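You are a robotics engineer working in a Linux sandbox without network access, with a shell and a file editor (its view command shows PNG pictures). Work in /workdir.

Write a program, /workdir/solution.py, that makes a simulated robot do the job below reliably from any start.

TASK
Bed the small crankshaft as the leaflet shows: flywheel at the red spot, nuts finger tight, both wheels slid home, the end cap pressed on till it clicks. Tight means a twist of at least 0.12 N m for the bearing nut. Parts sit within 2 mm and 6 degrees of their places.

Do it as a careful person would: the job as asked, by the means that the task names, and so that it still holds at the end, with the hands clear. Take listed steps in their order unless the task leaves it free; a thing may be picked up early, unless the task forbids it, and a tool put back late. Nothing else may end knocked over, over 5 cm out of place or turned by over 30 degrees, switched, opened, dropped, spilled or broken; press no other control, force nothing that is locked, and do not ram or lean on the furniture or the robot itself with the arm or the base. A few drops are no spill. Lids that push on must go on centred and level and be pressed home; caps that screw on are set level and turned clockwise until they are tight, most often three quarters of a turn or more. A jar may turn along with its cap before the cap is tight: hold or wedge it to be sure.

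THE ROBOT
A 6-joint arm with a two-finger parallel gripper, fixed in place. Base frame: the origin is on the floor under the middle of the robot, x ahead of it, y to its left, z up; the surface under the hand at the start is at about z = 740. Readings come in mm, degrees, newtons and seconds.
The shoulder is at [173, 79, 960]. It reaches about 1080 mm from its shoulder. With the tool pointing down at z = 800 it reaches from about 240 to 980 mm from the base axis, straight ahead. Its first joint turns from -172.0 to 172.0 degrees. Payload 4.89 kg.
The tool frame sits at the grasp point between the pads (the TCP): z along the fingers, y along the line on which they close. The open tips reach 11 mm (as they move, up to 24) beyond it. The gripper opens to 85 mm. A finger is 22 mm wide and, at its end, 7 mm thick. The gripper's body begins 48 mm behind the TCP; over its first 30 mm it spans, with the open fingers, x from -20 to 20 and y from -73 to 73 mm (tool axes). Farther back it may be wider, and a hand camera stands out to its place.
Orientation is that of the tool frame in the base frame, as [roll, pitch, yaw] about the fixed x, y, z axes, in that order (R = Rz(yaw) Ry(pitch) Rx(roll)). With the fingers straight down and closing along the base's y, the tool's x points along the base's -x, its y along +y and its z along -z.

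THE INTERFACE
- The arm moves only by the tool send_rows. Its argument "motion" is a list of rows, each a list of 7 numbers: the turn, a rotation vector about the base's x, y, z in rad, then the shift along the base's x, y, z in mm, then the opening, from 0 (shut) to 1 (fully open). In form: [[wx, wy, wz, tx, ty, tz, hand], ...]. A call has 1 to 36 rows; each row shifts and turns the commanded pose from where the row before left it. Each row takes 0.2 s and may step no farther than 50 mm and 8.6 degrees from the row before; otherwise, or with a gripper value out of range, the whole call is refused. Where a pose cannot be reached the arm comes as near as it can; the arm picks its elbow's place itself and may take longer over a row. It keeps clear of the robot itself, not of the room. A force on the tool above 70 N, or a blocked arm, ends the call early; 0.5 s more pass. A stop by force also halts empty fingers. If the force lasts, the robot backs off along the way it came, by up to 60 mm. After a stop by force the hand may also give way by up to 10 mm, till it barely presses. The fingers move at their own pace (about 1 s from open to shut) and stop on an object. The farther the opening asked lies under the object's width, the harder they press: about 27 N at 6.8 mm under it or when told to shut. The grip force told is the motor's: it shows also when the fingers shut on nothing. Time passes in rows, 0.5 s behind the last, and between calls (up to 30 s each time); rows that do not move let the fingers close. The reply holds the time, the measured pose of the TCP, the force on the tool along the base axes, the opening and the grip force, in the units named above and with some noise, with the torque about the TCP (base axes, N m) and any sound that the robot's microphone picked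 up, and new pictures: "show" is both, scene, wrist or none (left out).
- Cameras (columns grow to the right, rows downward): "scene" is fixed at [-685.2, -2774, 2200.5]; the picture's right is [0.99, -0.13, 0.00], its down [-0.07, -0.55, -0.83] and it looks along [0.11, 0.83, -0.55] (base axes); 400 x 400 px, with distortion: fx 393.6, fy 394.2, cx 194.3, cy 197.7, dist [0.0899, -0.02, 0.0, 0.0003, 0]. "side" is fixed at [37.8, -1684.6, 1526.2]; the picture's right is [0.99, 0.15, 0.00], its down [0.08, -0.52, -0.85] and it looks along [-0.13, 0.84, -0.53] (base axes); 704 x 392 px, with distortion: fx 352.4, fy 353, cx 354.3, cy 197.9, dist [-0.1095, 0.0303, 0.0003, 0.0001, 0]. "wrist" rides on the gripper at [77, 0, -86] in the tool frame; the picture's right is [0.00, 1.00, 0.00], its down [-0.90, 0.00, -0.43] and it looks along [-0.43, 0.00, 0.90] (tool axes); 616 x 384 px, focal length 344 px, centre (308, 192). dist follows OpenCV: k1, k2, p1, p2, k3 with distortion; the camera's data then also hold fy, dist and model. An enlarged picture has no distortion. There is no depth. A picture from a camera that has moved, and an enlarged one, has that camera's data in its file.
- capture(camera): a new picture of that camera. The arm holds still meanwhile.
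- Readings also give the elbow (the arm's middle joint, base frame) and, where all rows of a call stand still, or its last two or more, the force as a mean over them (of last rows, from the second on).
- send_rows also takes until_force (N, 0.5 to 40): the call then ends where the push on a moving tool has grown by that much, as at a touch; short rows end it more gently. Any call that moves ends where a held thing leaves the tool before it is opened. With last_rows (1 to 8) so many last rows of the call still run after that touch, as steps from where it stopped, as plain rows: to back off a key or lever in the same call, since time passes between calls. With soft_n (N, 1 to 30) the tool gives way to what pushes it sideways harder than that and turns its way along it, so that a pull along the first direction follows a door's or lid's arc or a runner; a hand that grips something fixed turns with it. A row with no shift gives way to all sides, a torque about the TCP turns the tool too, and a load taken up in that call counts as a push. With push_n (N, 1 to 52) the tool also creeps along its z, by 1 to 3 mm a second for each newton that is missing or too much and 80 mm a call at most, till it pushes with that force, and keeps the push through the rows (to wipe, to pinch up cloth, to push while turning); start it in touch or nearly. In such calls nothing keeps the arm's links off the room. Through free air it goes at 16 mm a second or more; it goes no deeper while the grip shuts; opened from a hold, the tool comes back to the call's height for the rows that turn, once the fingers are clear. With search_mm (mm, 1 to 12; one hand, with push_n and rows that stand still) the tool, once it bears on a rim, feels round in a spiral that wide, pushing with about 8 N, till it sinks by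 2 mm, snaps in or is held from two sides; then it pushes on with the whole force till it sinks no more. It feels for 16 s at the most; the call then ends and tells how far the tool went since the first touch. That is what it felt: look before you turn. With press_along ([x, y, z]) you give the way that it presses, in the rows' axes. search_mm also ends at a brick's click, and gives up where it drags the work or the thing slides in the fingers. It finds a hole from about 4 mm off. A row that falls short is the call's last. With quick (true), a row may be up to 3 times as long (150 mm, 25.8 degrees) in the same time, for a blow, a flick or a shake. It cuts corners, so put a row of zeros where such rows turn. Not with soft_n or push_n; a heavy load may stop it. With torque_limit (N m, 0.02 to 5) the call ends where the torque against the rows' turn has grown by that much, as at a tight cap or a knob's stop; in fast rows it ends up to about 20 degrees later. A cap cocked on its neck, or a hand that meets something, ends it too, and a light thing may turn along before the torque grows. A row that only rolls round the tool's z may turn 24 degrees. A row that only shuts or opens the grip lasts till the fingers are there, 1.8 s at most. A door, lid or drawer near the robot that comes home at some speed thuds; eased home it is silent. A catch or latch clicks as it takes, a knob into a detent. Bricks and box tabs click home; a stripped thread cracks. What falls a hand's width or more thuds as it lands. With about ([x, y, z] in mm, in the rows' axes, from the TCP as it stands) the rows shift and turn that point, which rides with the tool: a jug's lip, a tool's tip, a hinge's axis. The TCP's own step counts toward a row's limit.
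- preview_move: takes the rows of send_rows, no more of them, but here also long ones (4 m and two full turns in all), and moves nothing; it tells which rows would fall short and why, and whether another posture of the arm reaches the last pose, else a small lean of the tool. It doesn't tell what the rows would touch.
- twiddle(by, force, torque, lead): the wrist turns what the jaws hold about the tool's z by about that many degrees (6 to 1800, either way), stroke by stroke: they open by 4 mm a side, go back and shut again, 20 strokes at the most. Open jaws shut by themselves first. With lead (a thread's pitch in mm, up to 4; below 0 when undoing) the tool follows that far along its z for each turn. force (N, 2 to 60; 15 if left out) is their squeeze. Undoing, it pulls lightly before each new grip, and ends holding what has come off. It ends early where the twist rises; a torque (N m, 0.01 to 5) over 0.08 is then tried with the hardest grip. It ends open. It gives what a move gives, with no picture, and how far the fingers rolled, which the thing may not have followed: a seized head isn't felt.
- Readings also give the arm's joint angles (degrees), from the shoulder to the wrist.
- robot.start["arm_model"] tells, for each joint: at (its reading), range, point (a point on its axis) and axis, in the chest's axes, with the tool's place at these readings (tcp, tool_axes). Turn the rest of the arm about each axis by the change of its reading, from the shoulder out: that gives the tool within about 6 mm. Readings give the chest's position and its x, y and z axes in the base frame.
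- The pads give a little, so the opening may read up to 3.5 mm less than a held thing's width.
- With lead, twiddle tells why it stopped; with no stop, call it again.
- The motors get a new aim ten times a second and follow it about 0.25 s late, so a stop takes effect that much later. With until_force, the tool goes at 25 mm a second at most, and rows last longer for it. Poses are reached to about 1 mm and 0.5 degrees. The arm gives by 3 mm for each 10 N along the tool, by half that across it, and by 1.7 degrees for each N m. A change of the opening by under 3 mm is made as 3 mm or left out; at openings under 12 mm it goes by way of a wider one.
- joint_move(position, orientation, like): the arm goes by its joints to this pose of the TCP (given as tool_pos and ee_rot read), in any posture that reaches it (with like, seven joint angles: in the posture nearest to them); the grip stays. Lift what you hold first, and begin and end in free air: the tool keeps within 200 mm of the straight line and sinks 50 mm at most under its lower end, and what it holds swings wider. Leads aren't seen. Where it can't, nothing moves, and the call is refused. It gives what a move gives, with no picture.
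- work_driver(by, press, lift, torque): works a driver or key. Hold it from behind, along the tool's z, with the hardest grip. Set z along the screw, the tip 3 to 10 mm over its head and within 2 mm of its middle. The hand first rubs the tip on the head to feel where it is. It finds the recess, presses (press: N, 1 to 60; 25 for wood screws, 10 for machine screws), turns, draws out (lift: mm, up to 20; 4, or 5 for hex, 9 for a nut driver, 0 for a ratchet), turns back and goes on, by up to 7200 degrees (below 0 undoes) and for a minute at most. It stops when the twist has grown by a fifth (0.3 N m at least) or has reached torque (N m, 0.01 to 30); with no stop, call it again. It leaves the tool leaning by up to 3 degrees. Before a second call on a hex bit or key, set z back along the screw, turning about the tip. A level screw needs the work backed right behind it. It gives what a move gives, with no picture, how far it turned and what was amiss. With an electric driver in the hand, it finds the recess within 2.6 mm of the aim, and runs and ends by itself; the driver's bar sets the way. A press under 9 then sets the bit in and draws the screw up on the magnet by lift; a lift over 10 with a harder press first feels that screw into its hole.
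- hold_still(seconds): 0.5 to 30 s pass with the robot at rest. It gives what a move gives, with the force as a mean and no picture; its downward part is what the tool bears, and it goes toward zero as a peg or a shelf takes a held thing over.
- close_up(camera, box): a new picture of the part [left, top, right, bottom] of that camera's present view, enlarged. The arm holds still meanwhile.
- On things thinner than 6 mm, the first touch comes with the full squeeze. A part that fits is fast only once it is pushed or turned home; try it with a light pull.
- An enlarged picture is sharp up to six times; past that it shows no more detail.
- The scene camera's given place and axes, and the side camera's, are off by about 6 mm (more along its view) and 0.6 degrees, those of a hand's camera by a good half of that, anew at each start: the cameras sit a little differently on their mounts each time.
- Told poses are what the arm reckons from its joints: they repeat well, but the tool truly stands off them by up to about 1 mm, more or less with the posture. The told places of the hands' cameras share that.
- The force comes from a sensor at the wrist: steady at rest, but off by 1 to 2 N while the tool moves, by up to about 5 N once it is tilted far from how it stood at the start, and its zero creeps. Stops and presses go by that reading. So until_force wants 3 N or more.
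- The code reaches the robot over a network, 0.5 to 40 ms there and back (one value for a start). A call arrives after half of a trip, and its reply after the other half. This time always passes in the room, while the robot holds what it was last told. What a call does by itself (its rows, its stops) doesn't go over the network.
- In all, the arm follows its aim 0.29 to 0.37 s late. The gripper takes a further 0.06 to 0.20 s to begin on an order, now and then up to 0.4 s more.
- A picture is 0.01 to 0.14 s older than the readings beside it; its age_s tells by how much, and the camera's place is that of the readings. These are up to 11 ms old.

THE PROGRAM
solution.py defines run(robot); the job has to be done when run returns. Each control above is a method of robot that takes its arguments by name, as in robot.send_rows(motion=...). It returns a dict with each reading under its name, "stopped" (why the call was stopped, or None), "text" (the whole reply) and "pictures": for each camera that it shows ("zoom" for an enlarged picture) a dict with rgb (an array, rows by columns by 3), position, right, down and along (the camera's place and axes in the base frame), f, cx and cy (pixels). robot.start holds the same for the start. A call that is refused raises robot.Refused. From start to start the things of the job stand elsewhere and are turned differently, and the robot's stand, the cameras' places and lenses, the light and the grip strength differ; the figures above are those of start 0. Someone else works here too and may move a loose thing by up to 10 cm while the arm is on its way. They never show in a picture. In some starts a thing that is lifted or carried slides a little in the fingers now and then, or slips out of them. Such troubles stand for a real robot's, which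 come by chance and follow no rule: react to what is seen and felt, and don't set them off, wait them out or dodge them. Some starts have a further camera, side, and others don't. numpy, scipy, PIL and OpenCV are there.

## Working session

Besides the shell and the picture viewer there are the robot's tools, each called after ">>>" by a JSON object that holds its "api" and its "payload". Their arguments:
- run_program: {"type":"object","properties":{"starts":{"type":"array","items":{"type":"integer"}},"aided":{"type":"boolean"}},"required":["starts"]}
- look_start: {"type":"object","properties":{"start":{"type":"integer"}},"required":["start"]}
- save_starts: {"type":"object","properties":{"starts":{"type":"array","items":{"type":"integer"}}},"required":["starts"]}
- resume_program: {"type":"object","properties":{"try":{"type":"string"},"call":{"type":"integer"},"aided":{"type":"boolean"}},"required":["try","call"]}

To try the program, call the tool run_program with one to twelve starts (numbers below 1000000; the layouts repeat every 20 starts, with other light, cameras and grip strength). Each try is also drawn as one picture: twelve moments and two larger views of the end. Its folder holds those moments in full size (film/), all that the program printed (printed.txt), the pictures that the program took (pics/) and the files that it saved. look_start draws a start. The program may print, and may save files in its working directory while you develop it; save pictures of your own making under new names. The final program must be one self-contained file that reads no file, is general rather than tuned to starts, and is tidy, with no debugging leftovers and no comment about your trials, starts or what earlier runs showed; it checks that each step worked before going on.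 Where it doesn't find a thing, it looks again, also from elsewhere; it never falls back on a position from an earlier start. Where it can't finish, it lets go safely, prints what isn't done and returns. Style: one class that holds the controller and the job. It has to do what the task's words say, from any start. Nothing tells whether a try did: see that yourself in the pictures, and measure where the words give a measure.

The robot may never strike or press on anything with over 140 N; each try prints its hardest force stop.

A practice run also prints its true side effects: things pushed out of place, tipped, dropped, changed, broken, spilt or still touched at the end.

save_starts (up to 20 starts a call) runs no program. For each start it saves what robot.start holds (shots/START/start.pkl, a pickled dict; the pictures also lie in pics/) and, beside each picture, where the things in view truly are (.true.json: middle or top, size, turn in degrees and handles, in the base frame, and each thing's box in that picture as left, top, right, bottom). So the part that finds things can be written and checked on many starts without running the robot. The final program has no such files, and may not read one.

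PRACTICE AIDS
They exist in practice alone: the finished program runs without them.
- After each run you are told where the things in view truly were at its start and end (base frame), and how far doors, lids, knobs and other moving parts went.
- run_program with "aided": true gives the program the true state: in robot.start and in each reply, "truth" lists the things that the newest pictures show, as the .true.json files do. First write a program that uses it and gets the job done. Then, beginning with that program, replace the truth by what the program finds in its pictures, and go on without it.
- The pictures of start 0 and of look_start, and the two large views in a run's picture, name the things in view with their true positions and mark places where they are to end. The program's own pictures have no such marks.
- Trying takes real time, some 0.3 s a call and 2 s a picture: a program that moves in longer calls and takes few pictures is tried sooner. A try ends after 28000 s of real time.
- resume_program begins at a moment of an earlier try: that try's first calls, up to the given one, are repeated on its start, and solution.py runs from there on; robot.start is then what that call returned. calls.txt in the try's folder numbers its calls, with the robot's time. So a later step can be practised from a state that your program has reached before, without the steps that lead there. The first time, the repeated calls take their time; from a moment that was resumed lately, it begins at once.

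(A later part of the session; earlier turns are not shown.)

```bash
cd /workdir && cat src/a_geom.py
```

```text
"""Beds the small crankshaft in its base, in the order that the leaflet gives.

Everything is found with the wrist camera, by fitting edge models of the kit's
parts to its pictures. Lengths are in mm and angles in degrees; a pose is a
4 x 4 matrix in the robot's base frame unless it is said to be in another.
"""
import itertools
from collections import Counter
from types import SimpleNamespace as Bag

import cv2
import numpy as np
from numpy.linalg import inv, norm
from scipy import ndimage
from scipy.spatial import ConvexHull, KDTree
from scipy.spatial.transform import Rotation

X, Y, Z = np.eye(3)


# ---------------------------------------------------------------- geometry

def frame(x=0.0, y=0.0, z=0.0, yaw=0.0, pitch=0.0, roll=0.0):
    pose = np.eye(4)
    pose[:3, :3] = Rotation.from_euler('xyz', [roll, pitch, yaw], degrees=True).as_matrix()
    pose[:3, 3] = x, y, z
    return pose


def nudge(change):
    """The pose for a shift and a rotation vector, six numbers in all."""
    pose = frame(*change[:3])
    pose[:3, :3] = Rotation.from_rotvec(change[3:], degrees=True).as_matrix()
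    return pose


def moved(pose, shift):
    pose = pose.copy()
    pose[:3, 3] += shift
    return pose


def placed(pose, point):
    return moved(pose, point - pose[:3, 3])


def carry(pose, points):
    return np.asarray(points, float) @ pose[:3, :3].T + pose[:3, 3]


def turn_between(a, b):
    return Rotation.from_matrix(b[:3, :3] @ a[:3, :3].T).as_rotvec(degrees=True)


def heading(vector):
    return np.degrees(np.arctan2(vector[1], vector[0]))


def wrap(angle, period=360):
    return (angle + period / 2) % period - period / 2


def unit(vector):
    return vector / norm(vector)


def block(xs, ys, zs):
    return np.array(list(itertools.product(xs, ys, zs)), float)


def polygon(centre, radius, axis, count, start=0.0, span=360.0):
    """Points on a circle about the x, y or z axis (0, 1, 2), with their tangents."""
    angle = np.radians(start + np.arange(count) * span / count)
    first, second = [k for k in range(3) if k != axis]
    marks = np.zeros((count, 6))
    marks[:, :3] = centre
    marks[:, first] += radius * np.cos(angle)
    marks[:, second] += radius * np.sin(angle)
    marks[:, 3 + first], marks[:, 3 + second] = -np.sin(angle), np.cos(angle)
    return marks


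def ring(centre, radius, axis=2):
    return polygon(centre, radius, axis, int(np.clip(3 * radius, 14, 60)))


def line(a, b, trim=1.0):
    """Points along a straight edge, with their tangents."""
    a, b = np.array(a, float), np.array(b, float)
    length, way = norm(b - a), unit(b - a)
    count = int(np.clip(length / 2, 1, 8 + length / 10))
    steps = trim + (np.arange(count) + 0.5) / count * (length - 2 * trim)
    return np.hstack([a + steps[:, None] * way, np.tile(way, (count, 1))])


def outline(corners, z, closed=True, trim=1.0):
    ends = zip(corners, list(corners[1:]) + list(corners[:1]) * closed)
    return np.vstack([line((*a, z), (*b, z), trim) for a, b in ends])


def rectangle(xs, ys, z):
    return outline([(xs[0], ys[0]), (xs[1], ys[0]), (xs[1], ys[1]), (xs[0], ys[1])], z, trim=2)


def uprights(corners, low, high):
    return np.vstack([line((*c, low), (*c, high)) for c in corners])


def rod(axis, low, high, radius, at=(0, 0)):
    return np.insert(np.array(at, float), axis, low), np.insert(np.array(at, float), axis, high), radius


def flanks(rods, eye):
    """The lines along which round bars end, as seen from the eye."""
    marks = []
    for a, b, radius in rods:
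        way = unit(b - a)
        towards = eye - a - way * ((eye - a) @ way)
        if norm(towards) > 2 * radius:
            cos = radius / norm(towards)
            aside = np.sqrt(1 - cos ** 2) * np.cross(way, unit(towards))
            for side in (-1, 1):
                offset = radius * (cos * unit(towards) + side * aside)
                marks.append(line(a + offset, b + offset))
    return marks


def skin(corners, spacing=3.0):
    """Points all over the surface of a convex body."""
    points = []
    for a, b, c in corners[ConvexHull(corners).simplices]:
        count = int(max(norm(b - a), norm(c - a), norm(c - b)) / spacing) + 1
        i, j = np.triu_indices(count + 1)
        points.append(a + np.outer(i / count, b - a) + np.outer(1 - j / count, c - a))
    points = np.vstack(points)
    return points[np.unique(np.round(points / spacing), axis=0, return_index=True)[1]]


def shape(solids=(), edges=(), rods=(), bars=(), spacing=2.0, mirrors=()):
    """A model: convex solids, edges to look for, and round rods (bars have no edges).

    mirrors are shiny faces, each a normal with edges that show only while the face does not mirror the table.
    """
    solids = list(solids)
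    for a, b, radius in list(rods) + list(bars):
        axis = int(np.abs(b - a).argmax())
        solids.append(np.vstack([polygon(end, radius, axis, 16)[:, :3] for end in (a, b)]))
    corners = np.vstack(solids)
    return Bag(solids=solids, rods=list(rods), corners=corners, mirrors=mirrors,
               edges=np.vstack([np.zeros((0, 6)), *edges]),
               faces=[np.unique(ConvexHull(s).equations.round(5), axis=0) for s in solids],
               skin=np.vstack([corners] + [skin(s, spacing) for s in solids]),
               size=norm(corners, axis=1).max())


def screened(points, eye, faces):
    """Which points are hidden from the eye by convex bodies, given by their faces."""
    hidden = np.zeros(len(points), bool)
    for planes in faces:
        height = points @ planes[:, :3].T + planes[:, 3] + 0.45
        rise = (eye - points) @ planes[:, :3].T
        cut = -height / np.where(np.abs(rise) < 1e-9, 1e-9, rise)
        enters = np.where(rise <= -1e-9, cut, 0).max(1).clip(0)
        leaves = np.where(rise > -1e-9, cut, 1).min(1).clip(None, 1)
        hidden |= enters < leaves
    return hidden


# ---------------------------------------------------------------- the kit

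PEDESTAL_Y = 50.0     # the base's frame has y along the shaft, the red spot at -y
STUD_X = 27.0
SHAFT_Z = 75.0
PEDESTAL_TOP = 93.0
KEEP_TOP = 103.0
STUD_TOP = 111.5
RED_SPOT = (-36.0, -98.0, 12.5)
NUT_TORQUE = 0.24     # N m: finger tight, and well over the least that is asked
NUT_PITCH = 1.25
SIDES = (-1, 1)


def base_shape():
    solids = [block((-55, 55), (-120, 120), (0, 12)), block((-47, 47), (-74, 74), (12, 21.5))]
    edges = [rectangle((-54.5, 54.5), (-119.4, 119.4), 12.2), ring(RED_SPOT, 12)]
    rods = []
    for y in (-PEDESTAL_Y, PEDESTAL_Y):
        solids.append(block((-38, 38), (y - 11, y + 11), (21, 57)))
        for side in SIDES:
            solids.append(block((side * 13.5, side * 38), (y - 11, y + 11), (57, PEDESTAL_TOP)))
            edges.append(rectangle((side * 13.9, side * 37.7), (y - 10.75, y + 10.75), 93.1))
            edges.append(line((-12, y + side * 10.75, 57.1), (12, y + side * 10.75, 57.1)))
            rods.append(rod(2, KEEP_TOP - 2, STUD_TOP - 1, 4, (side * STUD_X, y)))
    return shape(solids, edges, rods, spacing=3)


def bearing_shape():
    """Channel up and along y."""
    half = [(7.2, -14), (16.5, -14), (16.5, -11.5), (13, -11.5), (13, 11.5), (16.5, 11.5), (16.5, 14), (7.2, 14)]
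    solids, edges = [block((-13, 13), (-14, 14), (-9, 2))], []
    for side in SIDES:
        corners = [(side * x, y) for x, y in half]
        solids += [block((side * 7, side * 13), (-14, 14), (-9, 9)),
                   block((side * 13, side * 16.5), (-14, -11.5), (-9, 9)),
                   block((side * 13, side * 16.5), (11.5, 14), (-9, 9))]
        edges += [outline(corners, 9, trim=0.5), outline(corners, -9, False, 0.5),
                  line((-7, side * 14, -9), (7, side * 14, -9)),
                  uprights([corners[1], corners[6]], -9, 9),
                  polygon((0, side * 14, 9), 7.2, 1, 8, 190, 180)]
    return shape(solids, edges)


def keep_shape():
    corners = [(-39, -7), (-35, -11), (35, -11), (39, -7), (39, 7), (35, 11), (-35, 11), (-39, 7)]
    edges = []
    for z, side in itertools.product((-5, 5), SIDES):
        edges += [line((-33, side * 11, z), (33, side * 11, z)), line((side * 39, -6, z), (side * 39, 6, z)),
                  ring((side * STUD_X, 0, z), 4.45)]
    edges += [ring((0, 0, z), 3.36) for z in (-5, 5)]
    return shape([np.array([(*c, z) for c in corners for z in (-5, 5)], float)], edges)


def nut_shape(chamfer=0.0):
    """Two flats face along y. The chamfers count as part of the ends unless they are in shade."""
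    corners = polygon((0, 0, 0), 9.8, 2, 6)[:, :2]
    end = np.vstack([outline(corners * (1 - chamfer / 8.5), 5.5), ring((0, 0, 5.5), 4.45 + 0.7 * chamfer)])
    flat = outline([(-4.9, -4.7), (4.9, -4.7), (4.9, 4.7), (-4.9, 4.7)], 8.5, trim=0.5)
    faces = [(frame(roll=roll), end) for roll in (0, 180)] + [(frame(yaw=60 * k, roll=90), flat) for k in range(6)]
    return shape([np.array([(*c, z) for c in corners for z in (-5.5, 5.5)])],
                 mirrors=[(turn[:3, 2], carry(turn, marks.reshape(-1, 3)).reshape(-1, 6)) for turn, marks in faces])


def oiler_shape():
    """Stem down."""
    tip = np.vstack([polygon((0, 0, z), r, 2, 16)[:, :3] for z, r in ((-14, 2.1), (-13, 3))])
    return shape([tip], [ring((0, 0, 14), 7.22), ring((0, 0, -4.5), 7), ring((0, 0, -14), 2.1)],
                 [rod(2, -13, -5, 3), rod(2, -5, 10, 7)], [rod(2, 10.5, 14, 7.3)])


def crankshaft_shape(any_roll=False):
    """Along y, the red collar at -y, the crank hanging down. With any_roll, only what is round the axis has edges."""
    rods = [rod(1, -104, -68, 6), rod(1, -68, -36, 7), rod(1, -32, -18, 7),
            rod(1, 18, 32, 7), rod(1, 36, 68, 7), rod(1, 68, 98, 5)]
    bars = [rod(1, -35.7, -32, 9.5), rod(1, 32, 35.7, 9.5)]
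    (bars if any_roll else rods).append(rod(1, -8, 8, 7, (0, -22)))
    edges = [ring((0, y, 0), r, 1) for y, r in ((-103.8, 5.6), (-29, 7), (-21, 7), (97.8, 4.6))]
    for y in (-18, -8, 8, 18):
        edges.append(polygon((0, y, 0), 13.8, 1, 12, 7, 180))
        if not any_roll:
            edges.append(polygon((0, y, -22), 11.8, 1, 8, 191, 180))
            edges += [line((side * 13.8, y, -1), (side * 11.8, y, -23), 4) for side in SIDES]
    webs = [np.vstack([polygon((0, side * y, z), r, 1, 16)[:, :3] for y in (8, 18) for z, r in ((0, 14), (-22, 12))])
            for side in SIDES]
    return shape(webs, edges, rods, bars)


def flywheel_shape():
    """The spokes count as a full web."""
    inner, outer = (polygon((0, 0, 0), radius, 1, 18)[:, :3] for radius in (42, 50.4))
    rim = [np.array([circle[k - step] + 8 * side * Y for circle in (inner, outer) for step in (0, 1) for side in SIDES])
           for k in range(18)]
    edges = [ring((0, side * y, 0), r, 1) for side in SIDES for y, r in ((8, 49.7), (8, 42), (12, 11.7), (12, 6.3))]
    wheel = shape(edges=edges, rods=[rod(1, -8, 8, 50), rod(1, -12, -8, 12), rod(1, 8, 12, 12)])
    wheel.skin = shape(rim, bars=[rod(1, -3.5, 3.5, 42), rod(1, -12, 12, 12)]).skin
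    return wheel


def cap_shape():
    """Open towards +y."""
    cone = np.vstack([polygon((0, y, 0), r, 1, 16)[:, :3] for y, r in ((-10, 7.2), (-6, 11))])
    return shape([cone], [ring((0, y, 0), r, 1) for y, r in ((-10, 7.2), (-6, 11), (10, 10.8), (10, 6.5))],
                 [rod(1, -6, 10, 11)])


def pinion_shape():
    """The hub towards +y. Little weight is given to the toothed rims."""
    edges = [ring((0, y, 0), r, 1) for y, r in ((12, 9.7), (0, 10))]
    edges += [polygon((0, y, 0), r, 1, 24) for y, r in ((12, 5.3), (-12, 5.3), (0, 17.3), (-12, 17.3))]
    return shape(edges=edges, rods=[rod(1, 0, 12, 10), rod(1, -12, 0, 17.6)])


def stand_shape(ys, peg, low, high):
    """A block with a peg, in the frame of the part that hangs on it."""
    corners = list(itertools.product((-25, 25), ys))
    return shape([block((-25, 25), ys, (low, high))],
                 [rectangle((-24.6, 24.6), (ys[0] + 0.4, ys[1] - 0.4), high - 0.4),
                  uprights(corners, low + 8, high - 2)],
                 bars=[rod(1, *peg, 4.5)], spacing=3)


def cradle_shape():
    solids, edges = [block((-20, 20), (-57, 57), (-44, -38))], []
    for x, y in itertools.product(SIDES, SIDES):
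        solids += [block((x * 7.5, x * 20), (y * 43, y * 57), (-38, 0.7)),
                   block((0, x * 20), (y * 43, y * 57), (-38, -7))]
        edges.append(rectangle((x * 8, x * 19.7), (y * 43.3, y * 56.7), 0.4))
    return shape(solids, edges, spacing=3)


def rack_shape():
    return shape([block((-45, 45), (-14, 14), (-15, 0))],
                 [rectangle((-45, 45), (-14, 14), 0)] + [ring((side * 25, 0, 0), 3.4) for side in SIDES], spacing=3)


def leaflet_shape(width):
    """A board that leans back from its front edge, which lies along y."""
    profile = [(-1, 0), (-1, 7), (148, 268), (156, 268), (195, 0)]
    return shape([np.array([(x, side * width / 2, z) for x, z in profile for side in SIDES])], spacing=5)


def pillar_shape(points, height):
    """Something unknown that covers these points of the table."""
    corners = np.vstack([points[:, :2] + (dx, dy) for dx in SIDES for dy in SIDES])
    corners = corners[ConvexHull(corners).vertices]
    return shape([np.array([(*c, z) for c in corners for z in (0, height)])], spacing=3 if height < 50 else 12)


def joined(a, b):
    return Bag(edges=np.vstack([a.edges, b.edges]), rods=a.rods + b.rods, faces=a.faces + b.faces,
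               size=max(a.size, b.size), mirrors=())


SHAPES = {
    'base': base_shape(), 'half bearing': bearing_shape(), 'keep': keep_shape(), 'nut': nut_shape(),
    'oiler': oiler_shape(), 'crankshaft': crankshaft_shape(), 'flywheel': flywheel_shape(),
    'end cap': cap_shape(), 'pinion': pinion_shape(), 'rack': rack_shape(),
}
HELD_SHAPES = {**SHAPES, 'nut': nut_shape(0.5)}
WAITING_SHAPES = {**SHAPES, 'crankshaft': crankshaft_shape(any_roll=True)}
STANDS = {    # what the part waits on, and the height of the part's axis there
    'crankshaft': (cradle_shape(), 44.0),
    'flywheel': (stand_shape((13, 37), (-5, 13), -61, 13), 61.0),
    'end cap': (stand_shape((11, 35), (0, 11), -44, 12), 44.0),
    'pinion': (stand_shape((-37, -13), (-13, 5), -44, 12), 44.0),
}
RESTS = {    # how a part can lie: its turn, the height of its middle, and the yaw after which it looks the same
    'half bearing': [(frame(), 9, 180), (frame(pitch=180), 9, 180), (frame(pitch=90), 16.5, 360),
                     (frame(roll=90), 14, 360)],
    'keep': [(frame(), 5, 180), (frame(roll=90), 11, 180)],
    'nut': [(frame(), 5.5, 60), (frame(roll=90) @ frame(yaw=30), 8.5, 360)],
    'oiler': [(frame(), 14, 0), (frame(roll=88), 7.1, 360), (frame(roll=180), 14, 0)],
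    'crankshaft': [(frame(pitch=84.8), 14, 360), (frame(pitch=-84.8), 14, 360)],
    'flywheel': [(frame(), 50, 180), (frame(roll=90), 12, 0)],
    'end cap': [(frame(), 11, 360), (frame(roll=90), 10, 0), (frame(roll=-90), 10, 0)],
    'pinion': [(frame(), 17.5, 360), (frame(roll=90), 12, 0), (frame(roll=-90), 12, 0)],
}


def turns_about(axis, count):
    return [nudge(np.r_[0, 0, 0, axis * 360 * k / count]) for k in range(count)]
< truncated lines 351-552 >
...1)]
    return max((-(points @ planes[:, :3].T + planes[:, 3]).max(1)).max(initial=0) for planes in model.faces)


def arm_gap(tool, boxes, cloud, table):
    """How far the hand stays from the cloud, and the arm's last links from the cloud and the table."""
    gap = box_distance(carry(inv(tool), cloud), boxes)
    if lean_of(tool) > 20:
        link = posture(tool).link
        gap = min(gap, link[0, 2] - table - 72, norm(cloud[:, None] - link, axis=2).min(initial=999) - 80)
    return gap


# ---------------------------------------------------------------- pictures

def project(view, points):
    seen = carry(inv(view.pose), points)
    return view.f * seen[..., :2] / seen[..., 2:].clip(1) + view.centre


def on_level(view, pixels, z):
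    """Where the rays through these pixels meet a level plane."""
    flat = (np.asarray(pixels, float) - view.centre) / view.f
    rays = np.concatenate([flat, np.ones_like(flat[..., :1])], -1) @ view.pose[:3, :3].T
    return view.pose[:3, 3] + rays * (z - view.pose[2, 3]) / rays[..., 2:].clip(None, -1e-3)


def in_picture(view, pixels, margin=3):
    return ((pixels > margin) & (pixels < np.array(view.image.shape[1::-1]) - 1 - margin)).all(-1)


def pick_pixels(image, pixels):
    column = np.rint(pixels[..., 0]).astype(int).clip(0, image.shape[1] - 1)
    return image[np.rint(pixels[..., 1]).astype(int).clip(0, image.shape[0] - 1), column]


def silhouette(view, things, grow=0.0):
    """The pixels that these things cover, grown by so many mm."""
    mask = np.zeros(view.image.shape[:2], np.uint8)
    for thing in things:
        for solid in thing.shape.solids:
            corners = carry(thing.pose, solid)
            depth = carry(inv(view.pose), corners)[:, 2]
            if depth.max() > 20 and depth.min() > 2:
                hull = cv2.convexHull(np.rint(project(view, corners).clip(-2e4, 2e4)).astype(np.int32))
                cv2.fillConvexPoly(mask, hull, 1)
                cv2.polylines(mask, [hull], True, 1, int(np.clip(2 * grow * view.f / depth.mean(), 1, 60)))
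    return mask > 0


def tints(image):
    """Log brightness, red against blue, and green against the two."""
    red, green, blue = np.log(cv2.GaussianBlur(image, (0, 0), 0.8) + 8).transpose(2, 0, 1)
    return np.stack([(red + green + blue) / 3, red - blue, green - (red + blue) / 2], -1)


def foreground(view, table_tint):
    """The pixels that do not have the table's colour."""
    tint = tints(view.image) - np.r_[0, table_tint]
    plain = (np.abs(tint[..., 1]) < 0.15) & (np.abs(tint[..., 2] + 0.1 * tint[..., 1]) < 0.04)
    return ~plain | (tint[..., 0] > np.median(tint[..., 0][plain] if plain.any() else 0) + 0.5)


def edge_maps(view):
    """How strongly an edge shows at each pixel, for eight directions of its normal."""
    if view.maps is None:
        smooth = cv2.GaussianBlur(view.image, (0, 0), 0.8)
        dx, dy = (cv2.Sobel(smooth, -1, *order) / 8 for order in ((1, 0), (0, 1)))
        even, odd = (dx * dx - dy * dy).sum(2), 2 * (dx * dy).sum(2)
        maps = []
        for angle in np.arange(8) * np.pi / 4:
            strength = np.sqrt((even * np.cos(angle) + odd * np.sin(angle)).clip(0))
            strength = np.float32(strength ** 2 / (strength ** 2 + 9.0 ** 2))
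            maps.append(cv2.GaussianBlur(strength, (0, 0), 1.0))
        view.maps = np.stack(maps, -1)
    return view.maps


def visible_edges(view, thing, others=()):
    """The thing's edge points that the view should show: their places, pixels and normals."""
    eye = view.pose[:3, 3]
    own_eye = carry(inv(thing.pose), eye)
    lit = [edges for normal, edges in thing.shape.mirrors
           if normal @ thing.pose[2, :3] > 0.35 and normal @ unit(own_eye) > 0.4]
    marks = np.vstack([thing.shape.edges, *flanks(thing.shape.rods, own_eye), *lit])
    marks = marks[~screened(marks[:, :3], own_eye, thing.shape.faces)]
    points = carry(thing.pose, marks[:, :3])
    pixels = project(view, points)
    along = project(view, points + 0.1 * marks[:, 3:] @ thing.pose[:3, :3].T) - pixels
    length = norm(along, axis=1)
    shown = in_picture(view, pixels) & (length > 0.03 * view.f / norm(points - eye, axis=1))
    way = unit(eye - thing.pose[:3, 3])
    for other in others:
        apart = other.pose[:3, 3] - thing.pose[:3, 3]
        if other is not thing and norm(apart - way * max(apart @ way, 0)) < thing.shape.size + other.shape.size:
            back = inv(other.pose)
            shown &= ~screened(carry(back, points), carry(back, eye), other.shape.faces)
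    normals = along[:, ::-1] * (-1, 1) / length[:, None].clip(1e-9)
    return marks[shown, :3], pixels[shown], normals[shown]


def nearest_edges(view, pixels, normals, reach):
    """How far along each normal the picture's edge lies, and whether there is one."""
    steps = np.arange(-reach - 1, reach + 1.01, 0.5)
    profile = 0
    for aside in (-1.5, 0, 1.5):
        grid = np.float32(pixels[:, None] + normals[:, None] * steps[:, None]
                          + aside * (normals[:, ::-1] * (-1, 1))[:, None])
        profile += cv2.remap(view.image, grid[..., 0], grid[..., 1], cv2.INTER_LINEAR,
                             borderMode=cv2.BORDER_REPLICATE) / 3
    slope, steps = norm(profile[:, 2:] - profile[:, :-2], axis=2), steps[1:-1]
    peak = np.zeros(slope.shape, bool)
    peak[:, 1:-1] = (slope[:, 1:-1] >= slope[:, 2:]) & (slope[:, 1:-1] > slope[:, :-2])
    best = (peak * slope * np.exp(-(steps / reach) ** 2)).argmax(1).clip(1, len(steps) - 2)
    rows = np.arange(len(pixels))
    before, top, after = (slope[rows, best + k] for k in (-1, 0, 1))
    fine = (0.5 * (before - after) / np.minimum(before - 2 * top + after, -1e-6)).clip(-1, 1)
    return steps[best] + 0.5 * fine, peak[rows, best] & (top > 5)


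def edge_misses(view, thing, others, reach):
    """How far the picture's edges lie off the thing's, in pixels, and how that changes with
    the thing's pose and the camera's; also pixels per mm and the number of edges sought."""
    own, pixels, normals = visible_edges(view, thing, others)
    if not len(own):
        return np.zeros(0), np.zeros((0, 12)), np.zeros(0), 0
    arm = own @ thing.pose[:3, :3].T
    seen = carry(inv(view.pose), arm + thing.pose[:3, 3])
    scale = view.f / seen[:, 2]
    misses, found = nearest_edges(view, pixels, normals, max(2.0, reach * np.median(scale)))
    in_camera = scale[:, None] * np.c_[normals, -(normals * seen[:, :2]).sum(1) / seen[:, 2]]
    in_room = in_camera @ view.pose[:3, :3].T
    slopes = np.c_[in_room, np.radians(np.cross(arm, in_room)), -in_camera, -np.radians(np.cross(seen, in_camera))]
    return misses[found], slopes[found], scale[found], len(own)


def fit(views, thing, spread, others=(), reaches=(3.0, 2.0, 1.2, 0.8, 0.8), axes=np.eye(3), anchors=()):
    """Moves the thing till its edges lie on those in the pictures; gives the share found.

    spread tells how far it may shift and turn along the axes, and reaches how
    far off edges are sought in each round. With anchors, pairs of a view and a
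    thing of known pose, the camera's mount is corrected in all the views too.
    """
    axes = axes[:3, :3]
    weight = 1 / np.maximum(np.r_[spread, np.array([4, 4, 6, 0.6, 0.6, 0.6]) * bool(anchors)], 1e-4) ** 2
    total, share = np.zeros(12), 0.0
    for reach in reaches:
        sets = [edge_misses(view, thing, [*others, *view.hand], reach) for view in views]
        for view, anchor in anchors if reach < 2 else ():
            sets.append(edge_misses(view, anchor, (), reach))
            sets[-1][1][:, :6] = 0
        sought = sum(each[3] for each in sets)
        if sought < 12:
            return 0.0
        misses, slopes, scales = (np.concatenate([each[k] for each in sets]) for k in range(3))
        slopes = np.c_[slopes[:, :3] @ axes, slopes[:, 3:6] @ axes, slopes[:, 6:]]
        change, width = np.zeros(12), np.maximum(0.7, reach * scales / 4)
        for _ in range(6):
            trust = 0.5 / (width ** 2 + (misses - slopes @ change) ** 2)
            change = np.linalg.solve(slopes.T * trust @ slopes + np.diag(weight),
                                     slopes.T * trust @ misses - weight * total)
        total += change
        share = (np.abs(misses - slopes @ change) < np.maximum(1.0, 0.45 * scales)).sum() / sought
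        turn = nudge(np.r_[0, 0, 0, axes @ change[3:6]])
        thing.pose = placed(turn @ thing.pose, thing.pose[:3, 3] + axes @ change[:3])
        for view in [*views, *(view for view, _ in anchors)] if anchors else ():
            view.pose = view.pose @ nudge(change[6:])
    return share


def support(views, thing, others=()):
    """How many of the thing's edge points the pictures show, and how many they should."""
    sets = [edge_misses(view, thing, [*others, *view.hand], 0.8) for view in views]
    return (sum((np.abs(misses) < np.maximum(1.0, 0.45 * scales)).sum() for misses, _, scales, _ in sets),
            sum(each[3] for each in sets))


def merit(views, thing, others=()):
    found, sought = support(views, thing, others)
    return found - 1.3 * (sought - found)


def best_fit(views, model, poses, spread, others=(), reaches=(2.0, 1.2, 0.8, 0.8), axes=np.eye(3)):
    """Fits the model from each of the poses; gives the best, with its merit and the share of its edges found."""
    things = [Bag(shape=model, pose=pose) for pose in poses]
    for thing in things:
        fit(views, thing, spread, others, reaches, axes)
        found, sought = support(views, thing, others)
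        thing.merit, thing.share = found - 1.3 * (sought - found), found / max(sought, 12)
    return max(things, key=lambda thing: thing.merit)


def sweep(views, model, poses, radius, step, ways=(X, Y)):
    """Slides each pose about; gives its best score and pose, the best first."""
    steps = np.arange(-radius, radius + 0.01, step)
    shifts = np.array(list(itertools.product(steps, repeat=len(ways)))) @ ways
    results = []
    for pose in poses:
        score, count = np.zeros(len(shifts)), 0
        for view in views:
            own, pixels, normals = visible_edges(view, Bag(shape=model, pose=pose), view.hand)
            thin = slice(None, None, len(own) // 150 + 1)
            points, pixels, normals = carry(pose, own[thin]), pixels[thin], normals[thin]
            slope = np.stack([project(view, points + way) - pixels for way in (X, Y, Z)], 0)
            spots = np.rint(pixels + np.tensordot(shifts, slope, 1)).astype(int)
            maps = edge_maps(view)
            direction = np.rint(np.arctan2(normals[:, 1], normals[:, 0]) * 8 / np.pi).astype(int) % 8
            score += maps[spots[..., 1].clip(0, maps.shape[0] - 1), spots[..., 0].clip(0, maps.shape[1] - 1),
                          direction].sum(1)
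            count += len(points)
        results.append((score.max() / (count + 10), moved(pose, shifts[score.argmax()])))
    return sorted(results, key=lambda result: -result[0])


def shrunk(view, factor):
    """The view with a smaller picture."""
    image = cv2.resize(view.image, None, fx=factor, fy=factor, interpolation=cv2.INTER_AREA)
    return Bag(image=image, maps=None, pose=view.pose, f=view.f * factor, centre=(view.centre + 0.5) * factor - 0.5,
               hand=view.hand)


def differences(old, new):
    """The pixels at which a picture differs from an older one from the same place."""
    lens = np.array([[new.f, 0, new.centre[0]], [0, new.f, new.centre[1]], [0, 0, 1]])
    warp = lens @ new.pose[:3, :3].T @ old.pose[:3, :3] @ inv(lens)
    before = cv2.warpPerspective(old.image, warp, new.image.shape[1::-1], borderMode=cv2.BORDER_REPLICATE)
    before, after = tints(before), tints(new.image)
    after -= np.median((after - before).reshape(-1, 3), axis=0)
    beyond = np.maximum(after - cv2.dilate(before, None), cv2.erode(before, None) - after)
    return (beyond > (0.22, 0.16, 0.06)).any(-1)


def depths(view, things):
    """How far from the camera these things are at each pixel."""
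    points = np.vstack([carry(thing.pose, thing.shape.skin) for thing in things])
    pixels, depth = project(view, points), np.full(view.image.shape[:2], 1e4, np.float32)
    inside = in_picture(view, pixels, 0)
    columns, rows = np.rint(pixels[inside]).astype(int).T
    np.minimum.at(depth, (rows, columns), carry(inv(view.pose), points[inside])[:, 2])
    return cv2.erode(depth, np.ones((5, 5), np.uint8))


def likely_poses(kind, points):
    """Random poses of a part, most of them turned to suit the ground plan of the space that these points fill.

    They come in lots: one for the bottom of that space, then one for each of its fullest pieces.
    """
    model, count, dice = SHAPES[kind], 3000 if len(TWINS[kind]) < 5 else 800, np.random.default_rng(0)
    centre = model.skin.mean(0)
    hull = model.corners[ConvexHull(model.corners).vertices] - centre
    lying = [(frame(yaw=yaw) @ turn)[:3, :3] for turn, _, period in RESTS[kind] for yaw in range(0, period or 1, 4)]
    turns = np.vstack([lying, Rotation.from_quat(dice.normal(size=(100000, 4))).as_matrix()])
    unlike = norm([np.ptp(way @ turns @ hull.T, axis=1) - np.ptp(points @ way)
                   for way in polygon((0, 0, 0), 1, 2, 8, span=180)[:, :3]], axis=0)
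    unlike[:len(lying)] -= 80
    pieces = np.round(points / (8 + 0.2 * model.size))
    names, sizes = np.unique(pieces, axis=0, return_counts=True)
    for piece in [None, *names[np.argsort(-sizes)[:9]]]:
        chosen = turns[np.argsort(unlike - 20 * dice.gumbel(size=len(turns)))[:count]]
        if piece is None:
            middle = np.r_[points.mean(0)[:2], points[:, 2].min()] - np.outer((chosen[:, 2] @ hull.T).min(1), Z)
        else:
            middle = points[(pieces == piece).all(1)].mean(0)
        poses = np.tile(frame(), (count, 1, 1))
        poses[:, :3, :3], poses[:, :3, 3] = chosen, middle - chosen @ centre
        yield poses


def coarse_to_fine(views, kind, poses, others):
    """The best fit of a part from these rough poses, which are sifted in smaller pictures first."""
    model = SHAPES[kind]
    scale = max(0.6, 20 / model.size)
    small = [shrunk(view, min(1, scale * norm((view.pose - poses[0])[:3, 3]) / view.f)) for view in views]
    rough = [best_fit(small, model, [pose], (4, 4, 4, 8, 8, 8), others, np.array([3, 3, 2, 2]) / scale)
             for _, pose in sweep(small, model, poses, 6 + 0.12 * model.size, 2 / scale, (X, Y, Z))[:40]]
    poses = [thing.pose for thing in sorted(rough, key=lambda thing: -thing.merit)[:10]]
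    best = best_fit(views, model, poses, (2, 2, 2, 4, 4, 4), others, (3, 2, 1.5, 1.2, 0.8, 0.8))
    if best.share < 0.45:
        return best
    level = placed(at_rest(kind, best.pose, 0), best.pose[:3, 3])
    lookalikes = [best.pose @ turn for turn in flipped(turns_about(Y, 18), Z)]
    lookalikes.append(sweep(views, model, [level], 6, 1, (X, Y, Z))[0][1])
    return best_fit(views, model, lookalikes, (1, 1, 1, 8, 8, 8), others, (2, 1.5, 1.2, 0.8, 0.8))
```

```bash
cd /workdir && sed -n 348,555p src/a_geom.py
```

```text
def turns_about(axis, count):
    return [nudge(np.r_[0, 0, 0, axis * 360 * k / count]) for k in range(count)]


def hold(axis, width, face, point=(0, 0, 0), depth=0.0, cost=0.0):
    """A grip: the closing axis, the width, the faces that the pads press on (as the corners of a flat
    box midway between them), a point between the pads, how far the tips go past it, and a cost."""
    spans = [np.linspace(low, high, int((high - low) / 1.5) + 1) for low, high in zip(*face)]
    return Bag(axis=axis, width=width, face=block(*spans), point=point, depth=depth, cost=cost)


def flipped(turns, axis):
    return [flip @ turn for flip in turns_about(axis, 2) for turn in turns]


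TWINS = {    # the turns that leave a part as it was
    'half bearing': turns_about(Z, 2), 'keep': flipped(turns_about(Z, 2), X), 'nut': flipped(turns_about(Z, 6), X),
    'oiler': turns_about(Z, 24), 'crankshaft': [frame()], 'flywheel': flipped(turns_about(Y, 24), Z),
    'end cap': turns_about(Y, 24), 'pinion': turns_about(Y, 24),
}
GRIPS = {
    'half bearing': [hold(Y, 28, ((-16, 0, -9), (16, 0, 9)), depth=depth, cost=cost)
                     for depth, cost in ((6, 0), (2, 0.2), (-2, 0.4))]
    + [hold(X, 33, ((0, 12, -9), (0, 14, 9)), 7 * Y, depth, cost) for depth, cost in ((6, 5), (0, 6))],
    'keep': [hold(Y, 22, ((-35, 0, -5), (35, 0, 5)), x * X, 3) for x in (0, 14, 26)]
    + [hold(X, 78, ((0, -7, -5), (0, 7, 5)), depth=3, cost=6),
       hold(Z, 10, ((-35, -11, 0), (35, 11, 0)), depth=3, cost=2)],
    'nut': [hold(X, 17, ((0, -4.5, -5.5), (0, 4.5, 5.5)), depth=depth, cost=cost) for depth, cost in ((3.5, 0), (0, 2))]
    + [hold(Y, 19.5, ((-3, 0, -5.5), (3, 0, 5.5)), depth=3.5, cost=2.5),
       hold(frame(yaw=75)[:3, 0], 18.5, ((-3, 0, -5.5), (3, 0, 5.5)), depth=3.5, cost=4),
       hold(Z, 11, ((-7, -7, 0), (7, 7, 0)), depth=3.5, cost=3)],
    'oiler': [hold(Y, 15, ((0, 0, -5), (0, 0, 14)), z * Z, 1, z / 4) for z in (0, 6)]
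    + [hold(Z, 28, ((-3, -3, 0), (3, 3, 0)), depth=4, cost=5)],
    'crankshaft': [hold(X, 28, ((0, -18, 0), (0, 18, 0)), depth=9),
                   hold(Y, 36, ((-10, 0, -32), (10, 0, -8)), -21 * Z, 8, 3),
                   hold(Z, 48, ((0, -18, -10), (0, 18, -10)), -10 * Z, 9, 2)],
    'flywheel': [hold(Y, 16, ((-18, 0, 42), (18, 0, 48)), 46 * Z, depth, cost) for depth, cost in ((16, 0), (6, 1))]
    + [hold(X, 24, ((0, 4, 0), (0, 12, 0)), y * Y, cost=3) for y in (5, 9.5, 13, 14.5)],
    'end cap': [hold(X, 22, ((0, -6, 0), (0, 10, 0)), -3 * Y, 7),
                hold(Y, 20, ((-6, 0, -6), (6, 0, 6)), depth=5, cost=4)],
    'pinion': [hold(X, 20, ((0, 0, 0), (0, 12, 0)), 13 * Y, 7), hold(X, 34, ((0, -12, 0), (0, 0, 0)), -2 * Y, 7, 2),
               hold(Y, 24, ((-8, 0, -8), (8, 0, 8)), depth=6, cost=4)],
}
WAYS_ON = {'flywheel': Y, 'end cap': Y, 'pinion': -Y}    # all else goes on downwards


def step(kind, place, entry, early=0.0):
    """A part's place on the base, how far before it the two first meet, and how far before it the hand lets go.

    aims are where the hand aims in each try with the same grip, as shifts from the pose that the pictures give.
    """
    aside = [frame(y=0.8), frame(y=-0.8), frame(x=0.8), frame(x=-0.8)] if kind == 'oiler' else []
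    return Bag(kind=kind, place=place, way=WAYS_ON.get(kind, -Z), entry=entry, early=early,
               aims=[frame(), frame(), *aside], most_lean={'nut': 3, 'half bearing': 25, 'keep': 32}.get(kind, 48),
               twins=turns_about(Y, 36) if kind == 'crankshaft' else TWINS[kind])


STEPS = [
    *(step('half bearing', frame(0, side * PEDESTAL_Y, SHAFT_Z - 9), 36) for side in SIDES),
    step('crankshaft', frame(0, 0, SHAFT_Z), 26),
    *(step('half bearing', frame(0, side * PEDESTAL_Y, SHAFT_Z + 9, pitch=180), 18) for side in SIDES),
    *(step('keep', frame(0, side * PEDESTAL_Y, PEDESTAL_TOP + 5), 18.5) for side in SIDES),
    *(step('nut', frame(x * STUD_X, y * PEDESTAL_Y, KEEP_TOP + 5.5), 8.5, 7)
      for x, y in ((-1, -1), (1, 1), (1, -1), (-1, 1))),
    *(step('oiler', frame(0, side * PEDESTAL_Y, KEEP_TOP + 5), 9) for side in SIDES),
    step('flywheel', frame(0, -80, SHAFT_Z), 36, 10),
    step('end cap', frame(0, -103, SHAFT_Z), 11),
    step('pinion', frame(0, 80, SHAFT_Z), 30),
]
COUNTS = Counter(each.kind for each in STEPS)


def quarter_turns(step, pose):
    """By how many quarter turns a part that lies so has to be tipped over for this step."""
    upward = max((step.place @ twin)[2, :3] @ pose[2, :3] for twin in step.twins)
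    return int(upward < 0.7) + int(upward < -0.7)


def at_rest(kind, pose, level):
    """The pose in which a part that is let go just so comes to lie on that level."""
    (turn, height, _), twin = max(itertools.product(RESTS[kind], TWINS[kind]),
                                  key=lambda pair: (pose @ pair[1])[2, :3] @ pair[0][0][2, :3])
    return frame(*pose[:2, 3], level + height, heading((pose @ twin @ inv(turn))[:2, 0])) @ turn


# ---------------------------------------------------------------- the hand

DOWN = frame(pitch=180)    # fingers down and closing along y, the camera on the robot's side
SHOULDER = np.array([60.0, 0.0, 960.0])    # where the arm's first two axes meet
CAMERA_TILT = 25.5
TABLE_Z = 740.0
HOVER = 55.0      # how far back from a grip the hand looks at the part
RELEASE = 8.0     # how much the fingers open to let go


def tip_length(opening):
    """How far the fingertips reach beyond the TCP."""
    return 24.1 - 57.15 * (1 - np.sqrt(1 - ((opening / 2 - 5.3) / 57.15) ** 2))


def hand_boxes(opening):
    """The gripper and the wrist as boxes in the tool frame: their least and greatest corners."""
    tip, half = tip_length(opening), opening / 2
    boxes = [((-20, -73, -100), (20, 73, -62)), ((-38, -38, -160), (38, 38, -85)),
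             ((-53, -18, -125), (98, 18, -78)), ((-60, -60, -300), (60, 60, -160)),
             ((-19, -half - 36, -62), (19, half + 36, tip - 52))]
    for side in SIDES:
        for width, out, low, high in ((11, 7, 0, 7), (11, 13, 7, 37), (18, 16, 37, 42), (18, 32, 42, 54)):
            ys = sorted((side * half, side * (half + out)))
            boxes.append(((-width, ys[0], tip - high), (width, ys[1], tip - low)))
    return np.array(boxes, float)


def hand_things(tool, opening):
    """The fingers, as far as they hide things from the camera."""
    solids = [block(*box.T) for box in hand_boxes(opening)[4:]]
    faces = [np.c_[np.r_[np.eye(3), -np.eye(3)], np.r_[-s.max(0), s.min(0)]] for s in solids]
    return [Bag(shape=Bag(solids=solids, faces=faces, size=120.0), pose=tool)]


def pad_shape(opening):
    """The light sides of the two pads, which face the camera."""
    tip, edges = tip_length(opening), []
    for side in SIDES:
        ys, zs = side * (opening / 2 + np.array([1.58, 6.65])), tip - np.array([3.0, 37.2])
        edges += [line((11, y, zs[0]), (11, y, zs[1])) for y in ys]
        edges += [line((11, ys[0], z), (11, ys[1], z), 0.3) for z in zs] * 4
    return Bag(edges=np.vstack(edges), rods=[], faces=[], size=60.0, mirrors=())


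def purchase(face, width):
    """How widely the points of a face, given in the tool frame, are spread over the pads."""
    face = face[(np.abs(face[:, 0]) < 11) & (face[:, 2] < tip_length(width) - 0.5)]
    return norm(face - face.mean(0), axis=1).mean() if len(face) else 0.0


def posture(tool):
    """The arm's bearing, the reach that it has to spare, the turn of its wrist, and its last cross link."""
    wrist = tool[:3, 3] - 242 * tool[:3, 2] - SHOULDER
    radius = np.hypot(*wrist[:2])
    bearing = np.arctan2(wrist[1], wrist[0]) - np.arcsin(min(134 / radius, 1))
    across = np.array([-np.sin(bearing), np.cos(bearing), 0])
    outward = unit(np.cross(tool[:3, 2], across))
    link = wrist - 100 * outward - np.outer((0, 67, 134), across)
    hand = carry(tool, ((0, 0, 20), (98, 0, -100), (0, 73, -80), (0, -73, -80)))
    return Bag(bearing=np.degrees(bearing), link=link + SHOULDER,
               spare=min(819 - norm(link[2]), norm(link[2]) - 182, radius - 200, norm(hand[:, :2], axis=1).min() - 220),
               turn=heading((tool[:3, 1] @ np.cross(outward, tool[:3, 2]), -tool[:3, 1] @ outward)))


def reachable(tool, spare=8):
    arm = posture(tool)
    return arm.spare > spare and abs(arm.turn) < 160


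def strain(tool):
    """A cost for how awkward the pose is."""
    arm = posture(tool)
    return lean_of(tool) / 15 + abs(arm.turn) / 200 + max(0, 50 - arm.spare) / 40


def way_between(start, end, count):
    """Poses along a straight line, the wrist turning the way that its range allows."""
    ends = []
    for tool in (start, end):
        axis = np.cross(-Z, tool[:3, 2])
        lean = axis / max(norm(axis), 1e-9) * np.degrees(np.arctan2(norm(axis), -tool[2, 2]))
        yaw = heading((nudge(np.r_[0, 0, 0, -lean]) @ tool @ DOWN)[:2, 0])
        arm = posture(tool)
        ends.append(np.r_[tool[:3, 3], lean, arm.bearing + arm.turn + wrap(yaw - arm.bearing - arm.turn)])
    if count is None:
        return norm(ends[1][:3] - ends[0][:3]), norm(ends[1][3:6] - ends[0][3:6]) + abs(ends[1][6] - ends[0][6])
    return [nudge(step[:6]) @ frame(yaw=step[6]) @ DOWN for step in np.linspace(*ends, count + 1)[1:]]


def lowest(tool, boxes):
    return (np.minimum(boxes[:, 0] * tool[2, :3], boxes[:, 1] * tool[2, :3]).sum(1) + tool[2, 3]).min()


def lean_of(tool):
    return np.degrees(np.arccos(np.clip(-tool[2, 2], -1, 1)))


def box_round(part, pose):
    corners = carry(pose, part.shape.corners)
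    return np.array([[corners.min(0), corners.max(0)]])


def box_distance(points, boxes):
    """The least distance of the points from the boxes; below zero inside one."""
    least = 25.0
    points = points[((points > boxes[:, 0].min(0) - least) & (points < boxes[:, 1].max(0) + least)).all(1)]
    for low, high in boxes if len(points) else ():
        beyond = np.maximum(low - points, points - high)
        near = beyond[beyond.max(1) < least]
        if len(near):
            least = min(least, (norm(near.clip(0), axis=1) + near.max(1).clip(None, 0)).min())
    return least


def overlap(model, pose, cloud):
    """How deep the cloud reaches into the model at that pose."""
    points = carry(inv(pose), cloud)
    points = points[((points > model.corners.min(0)) & (points < model.corners.max(0))).all(1)]
    return max((-(points @ planes[:, :3].T + planes[:, 3]).max(1)).max(initial=0) for planes in model.faces)
```

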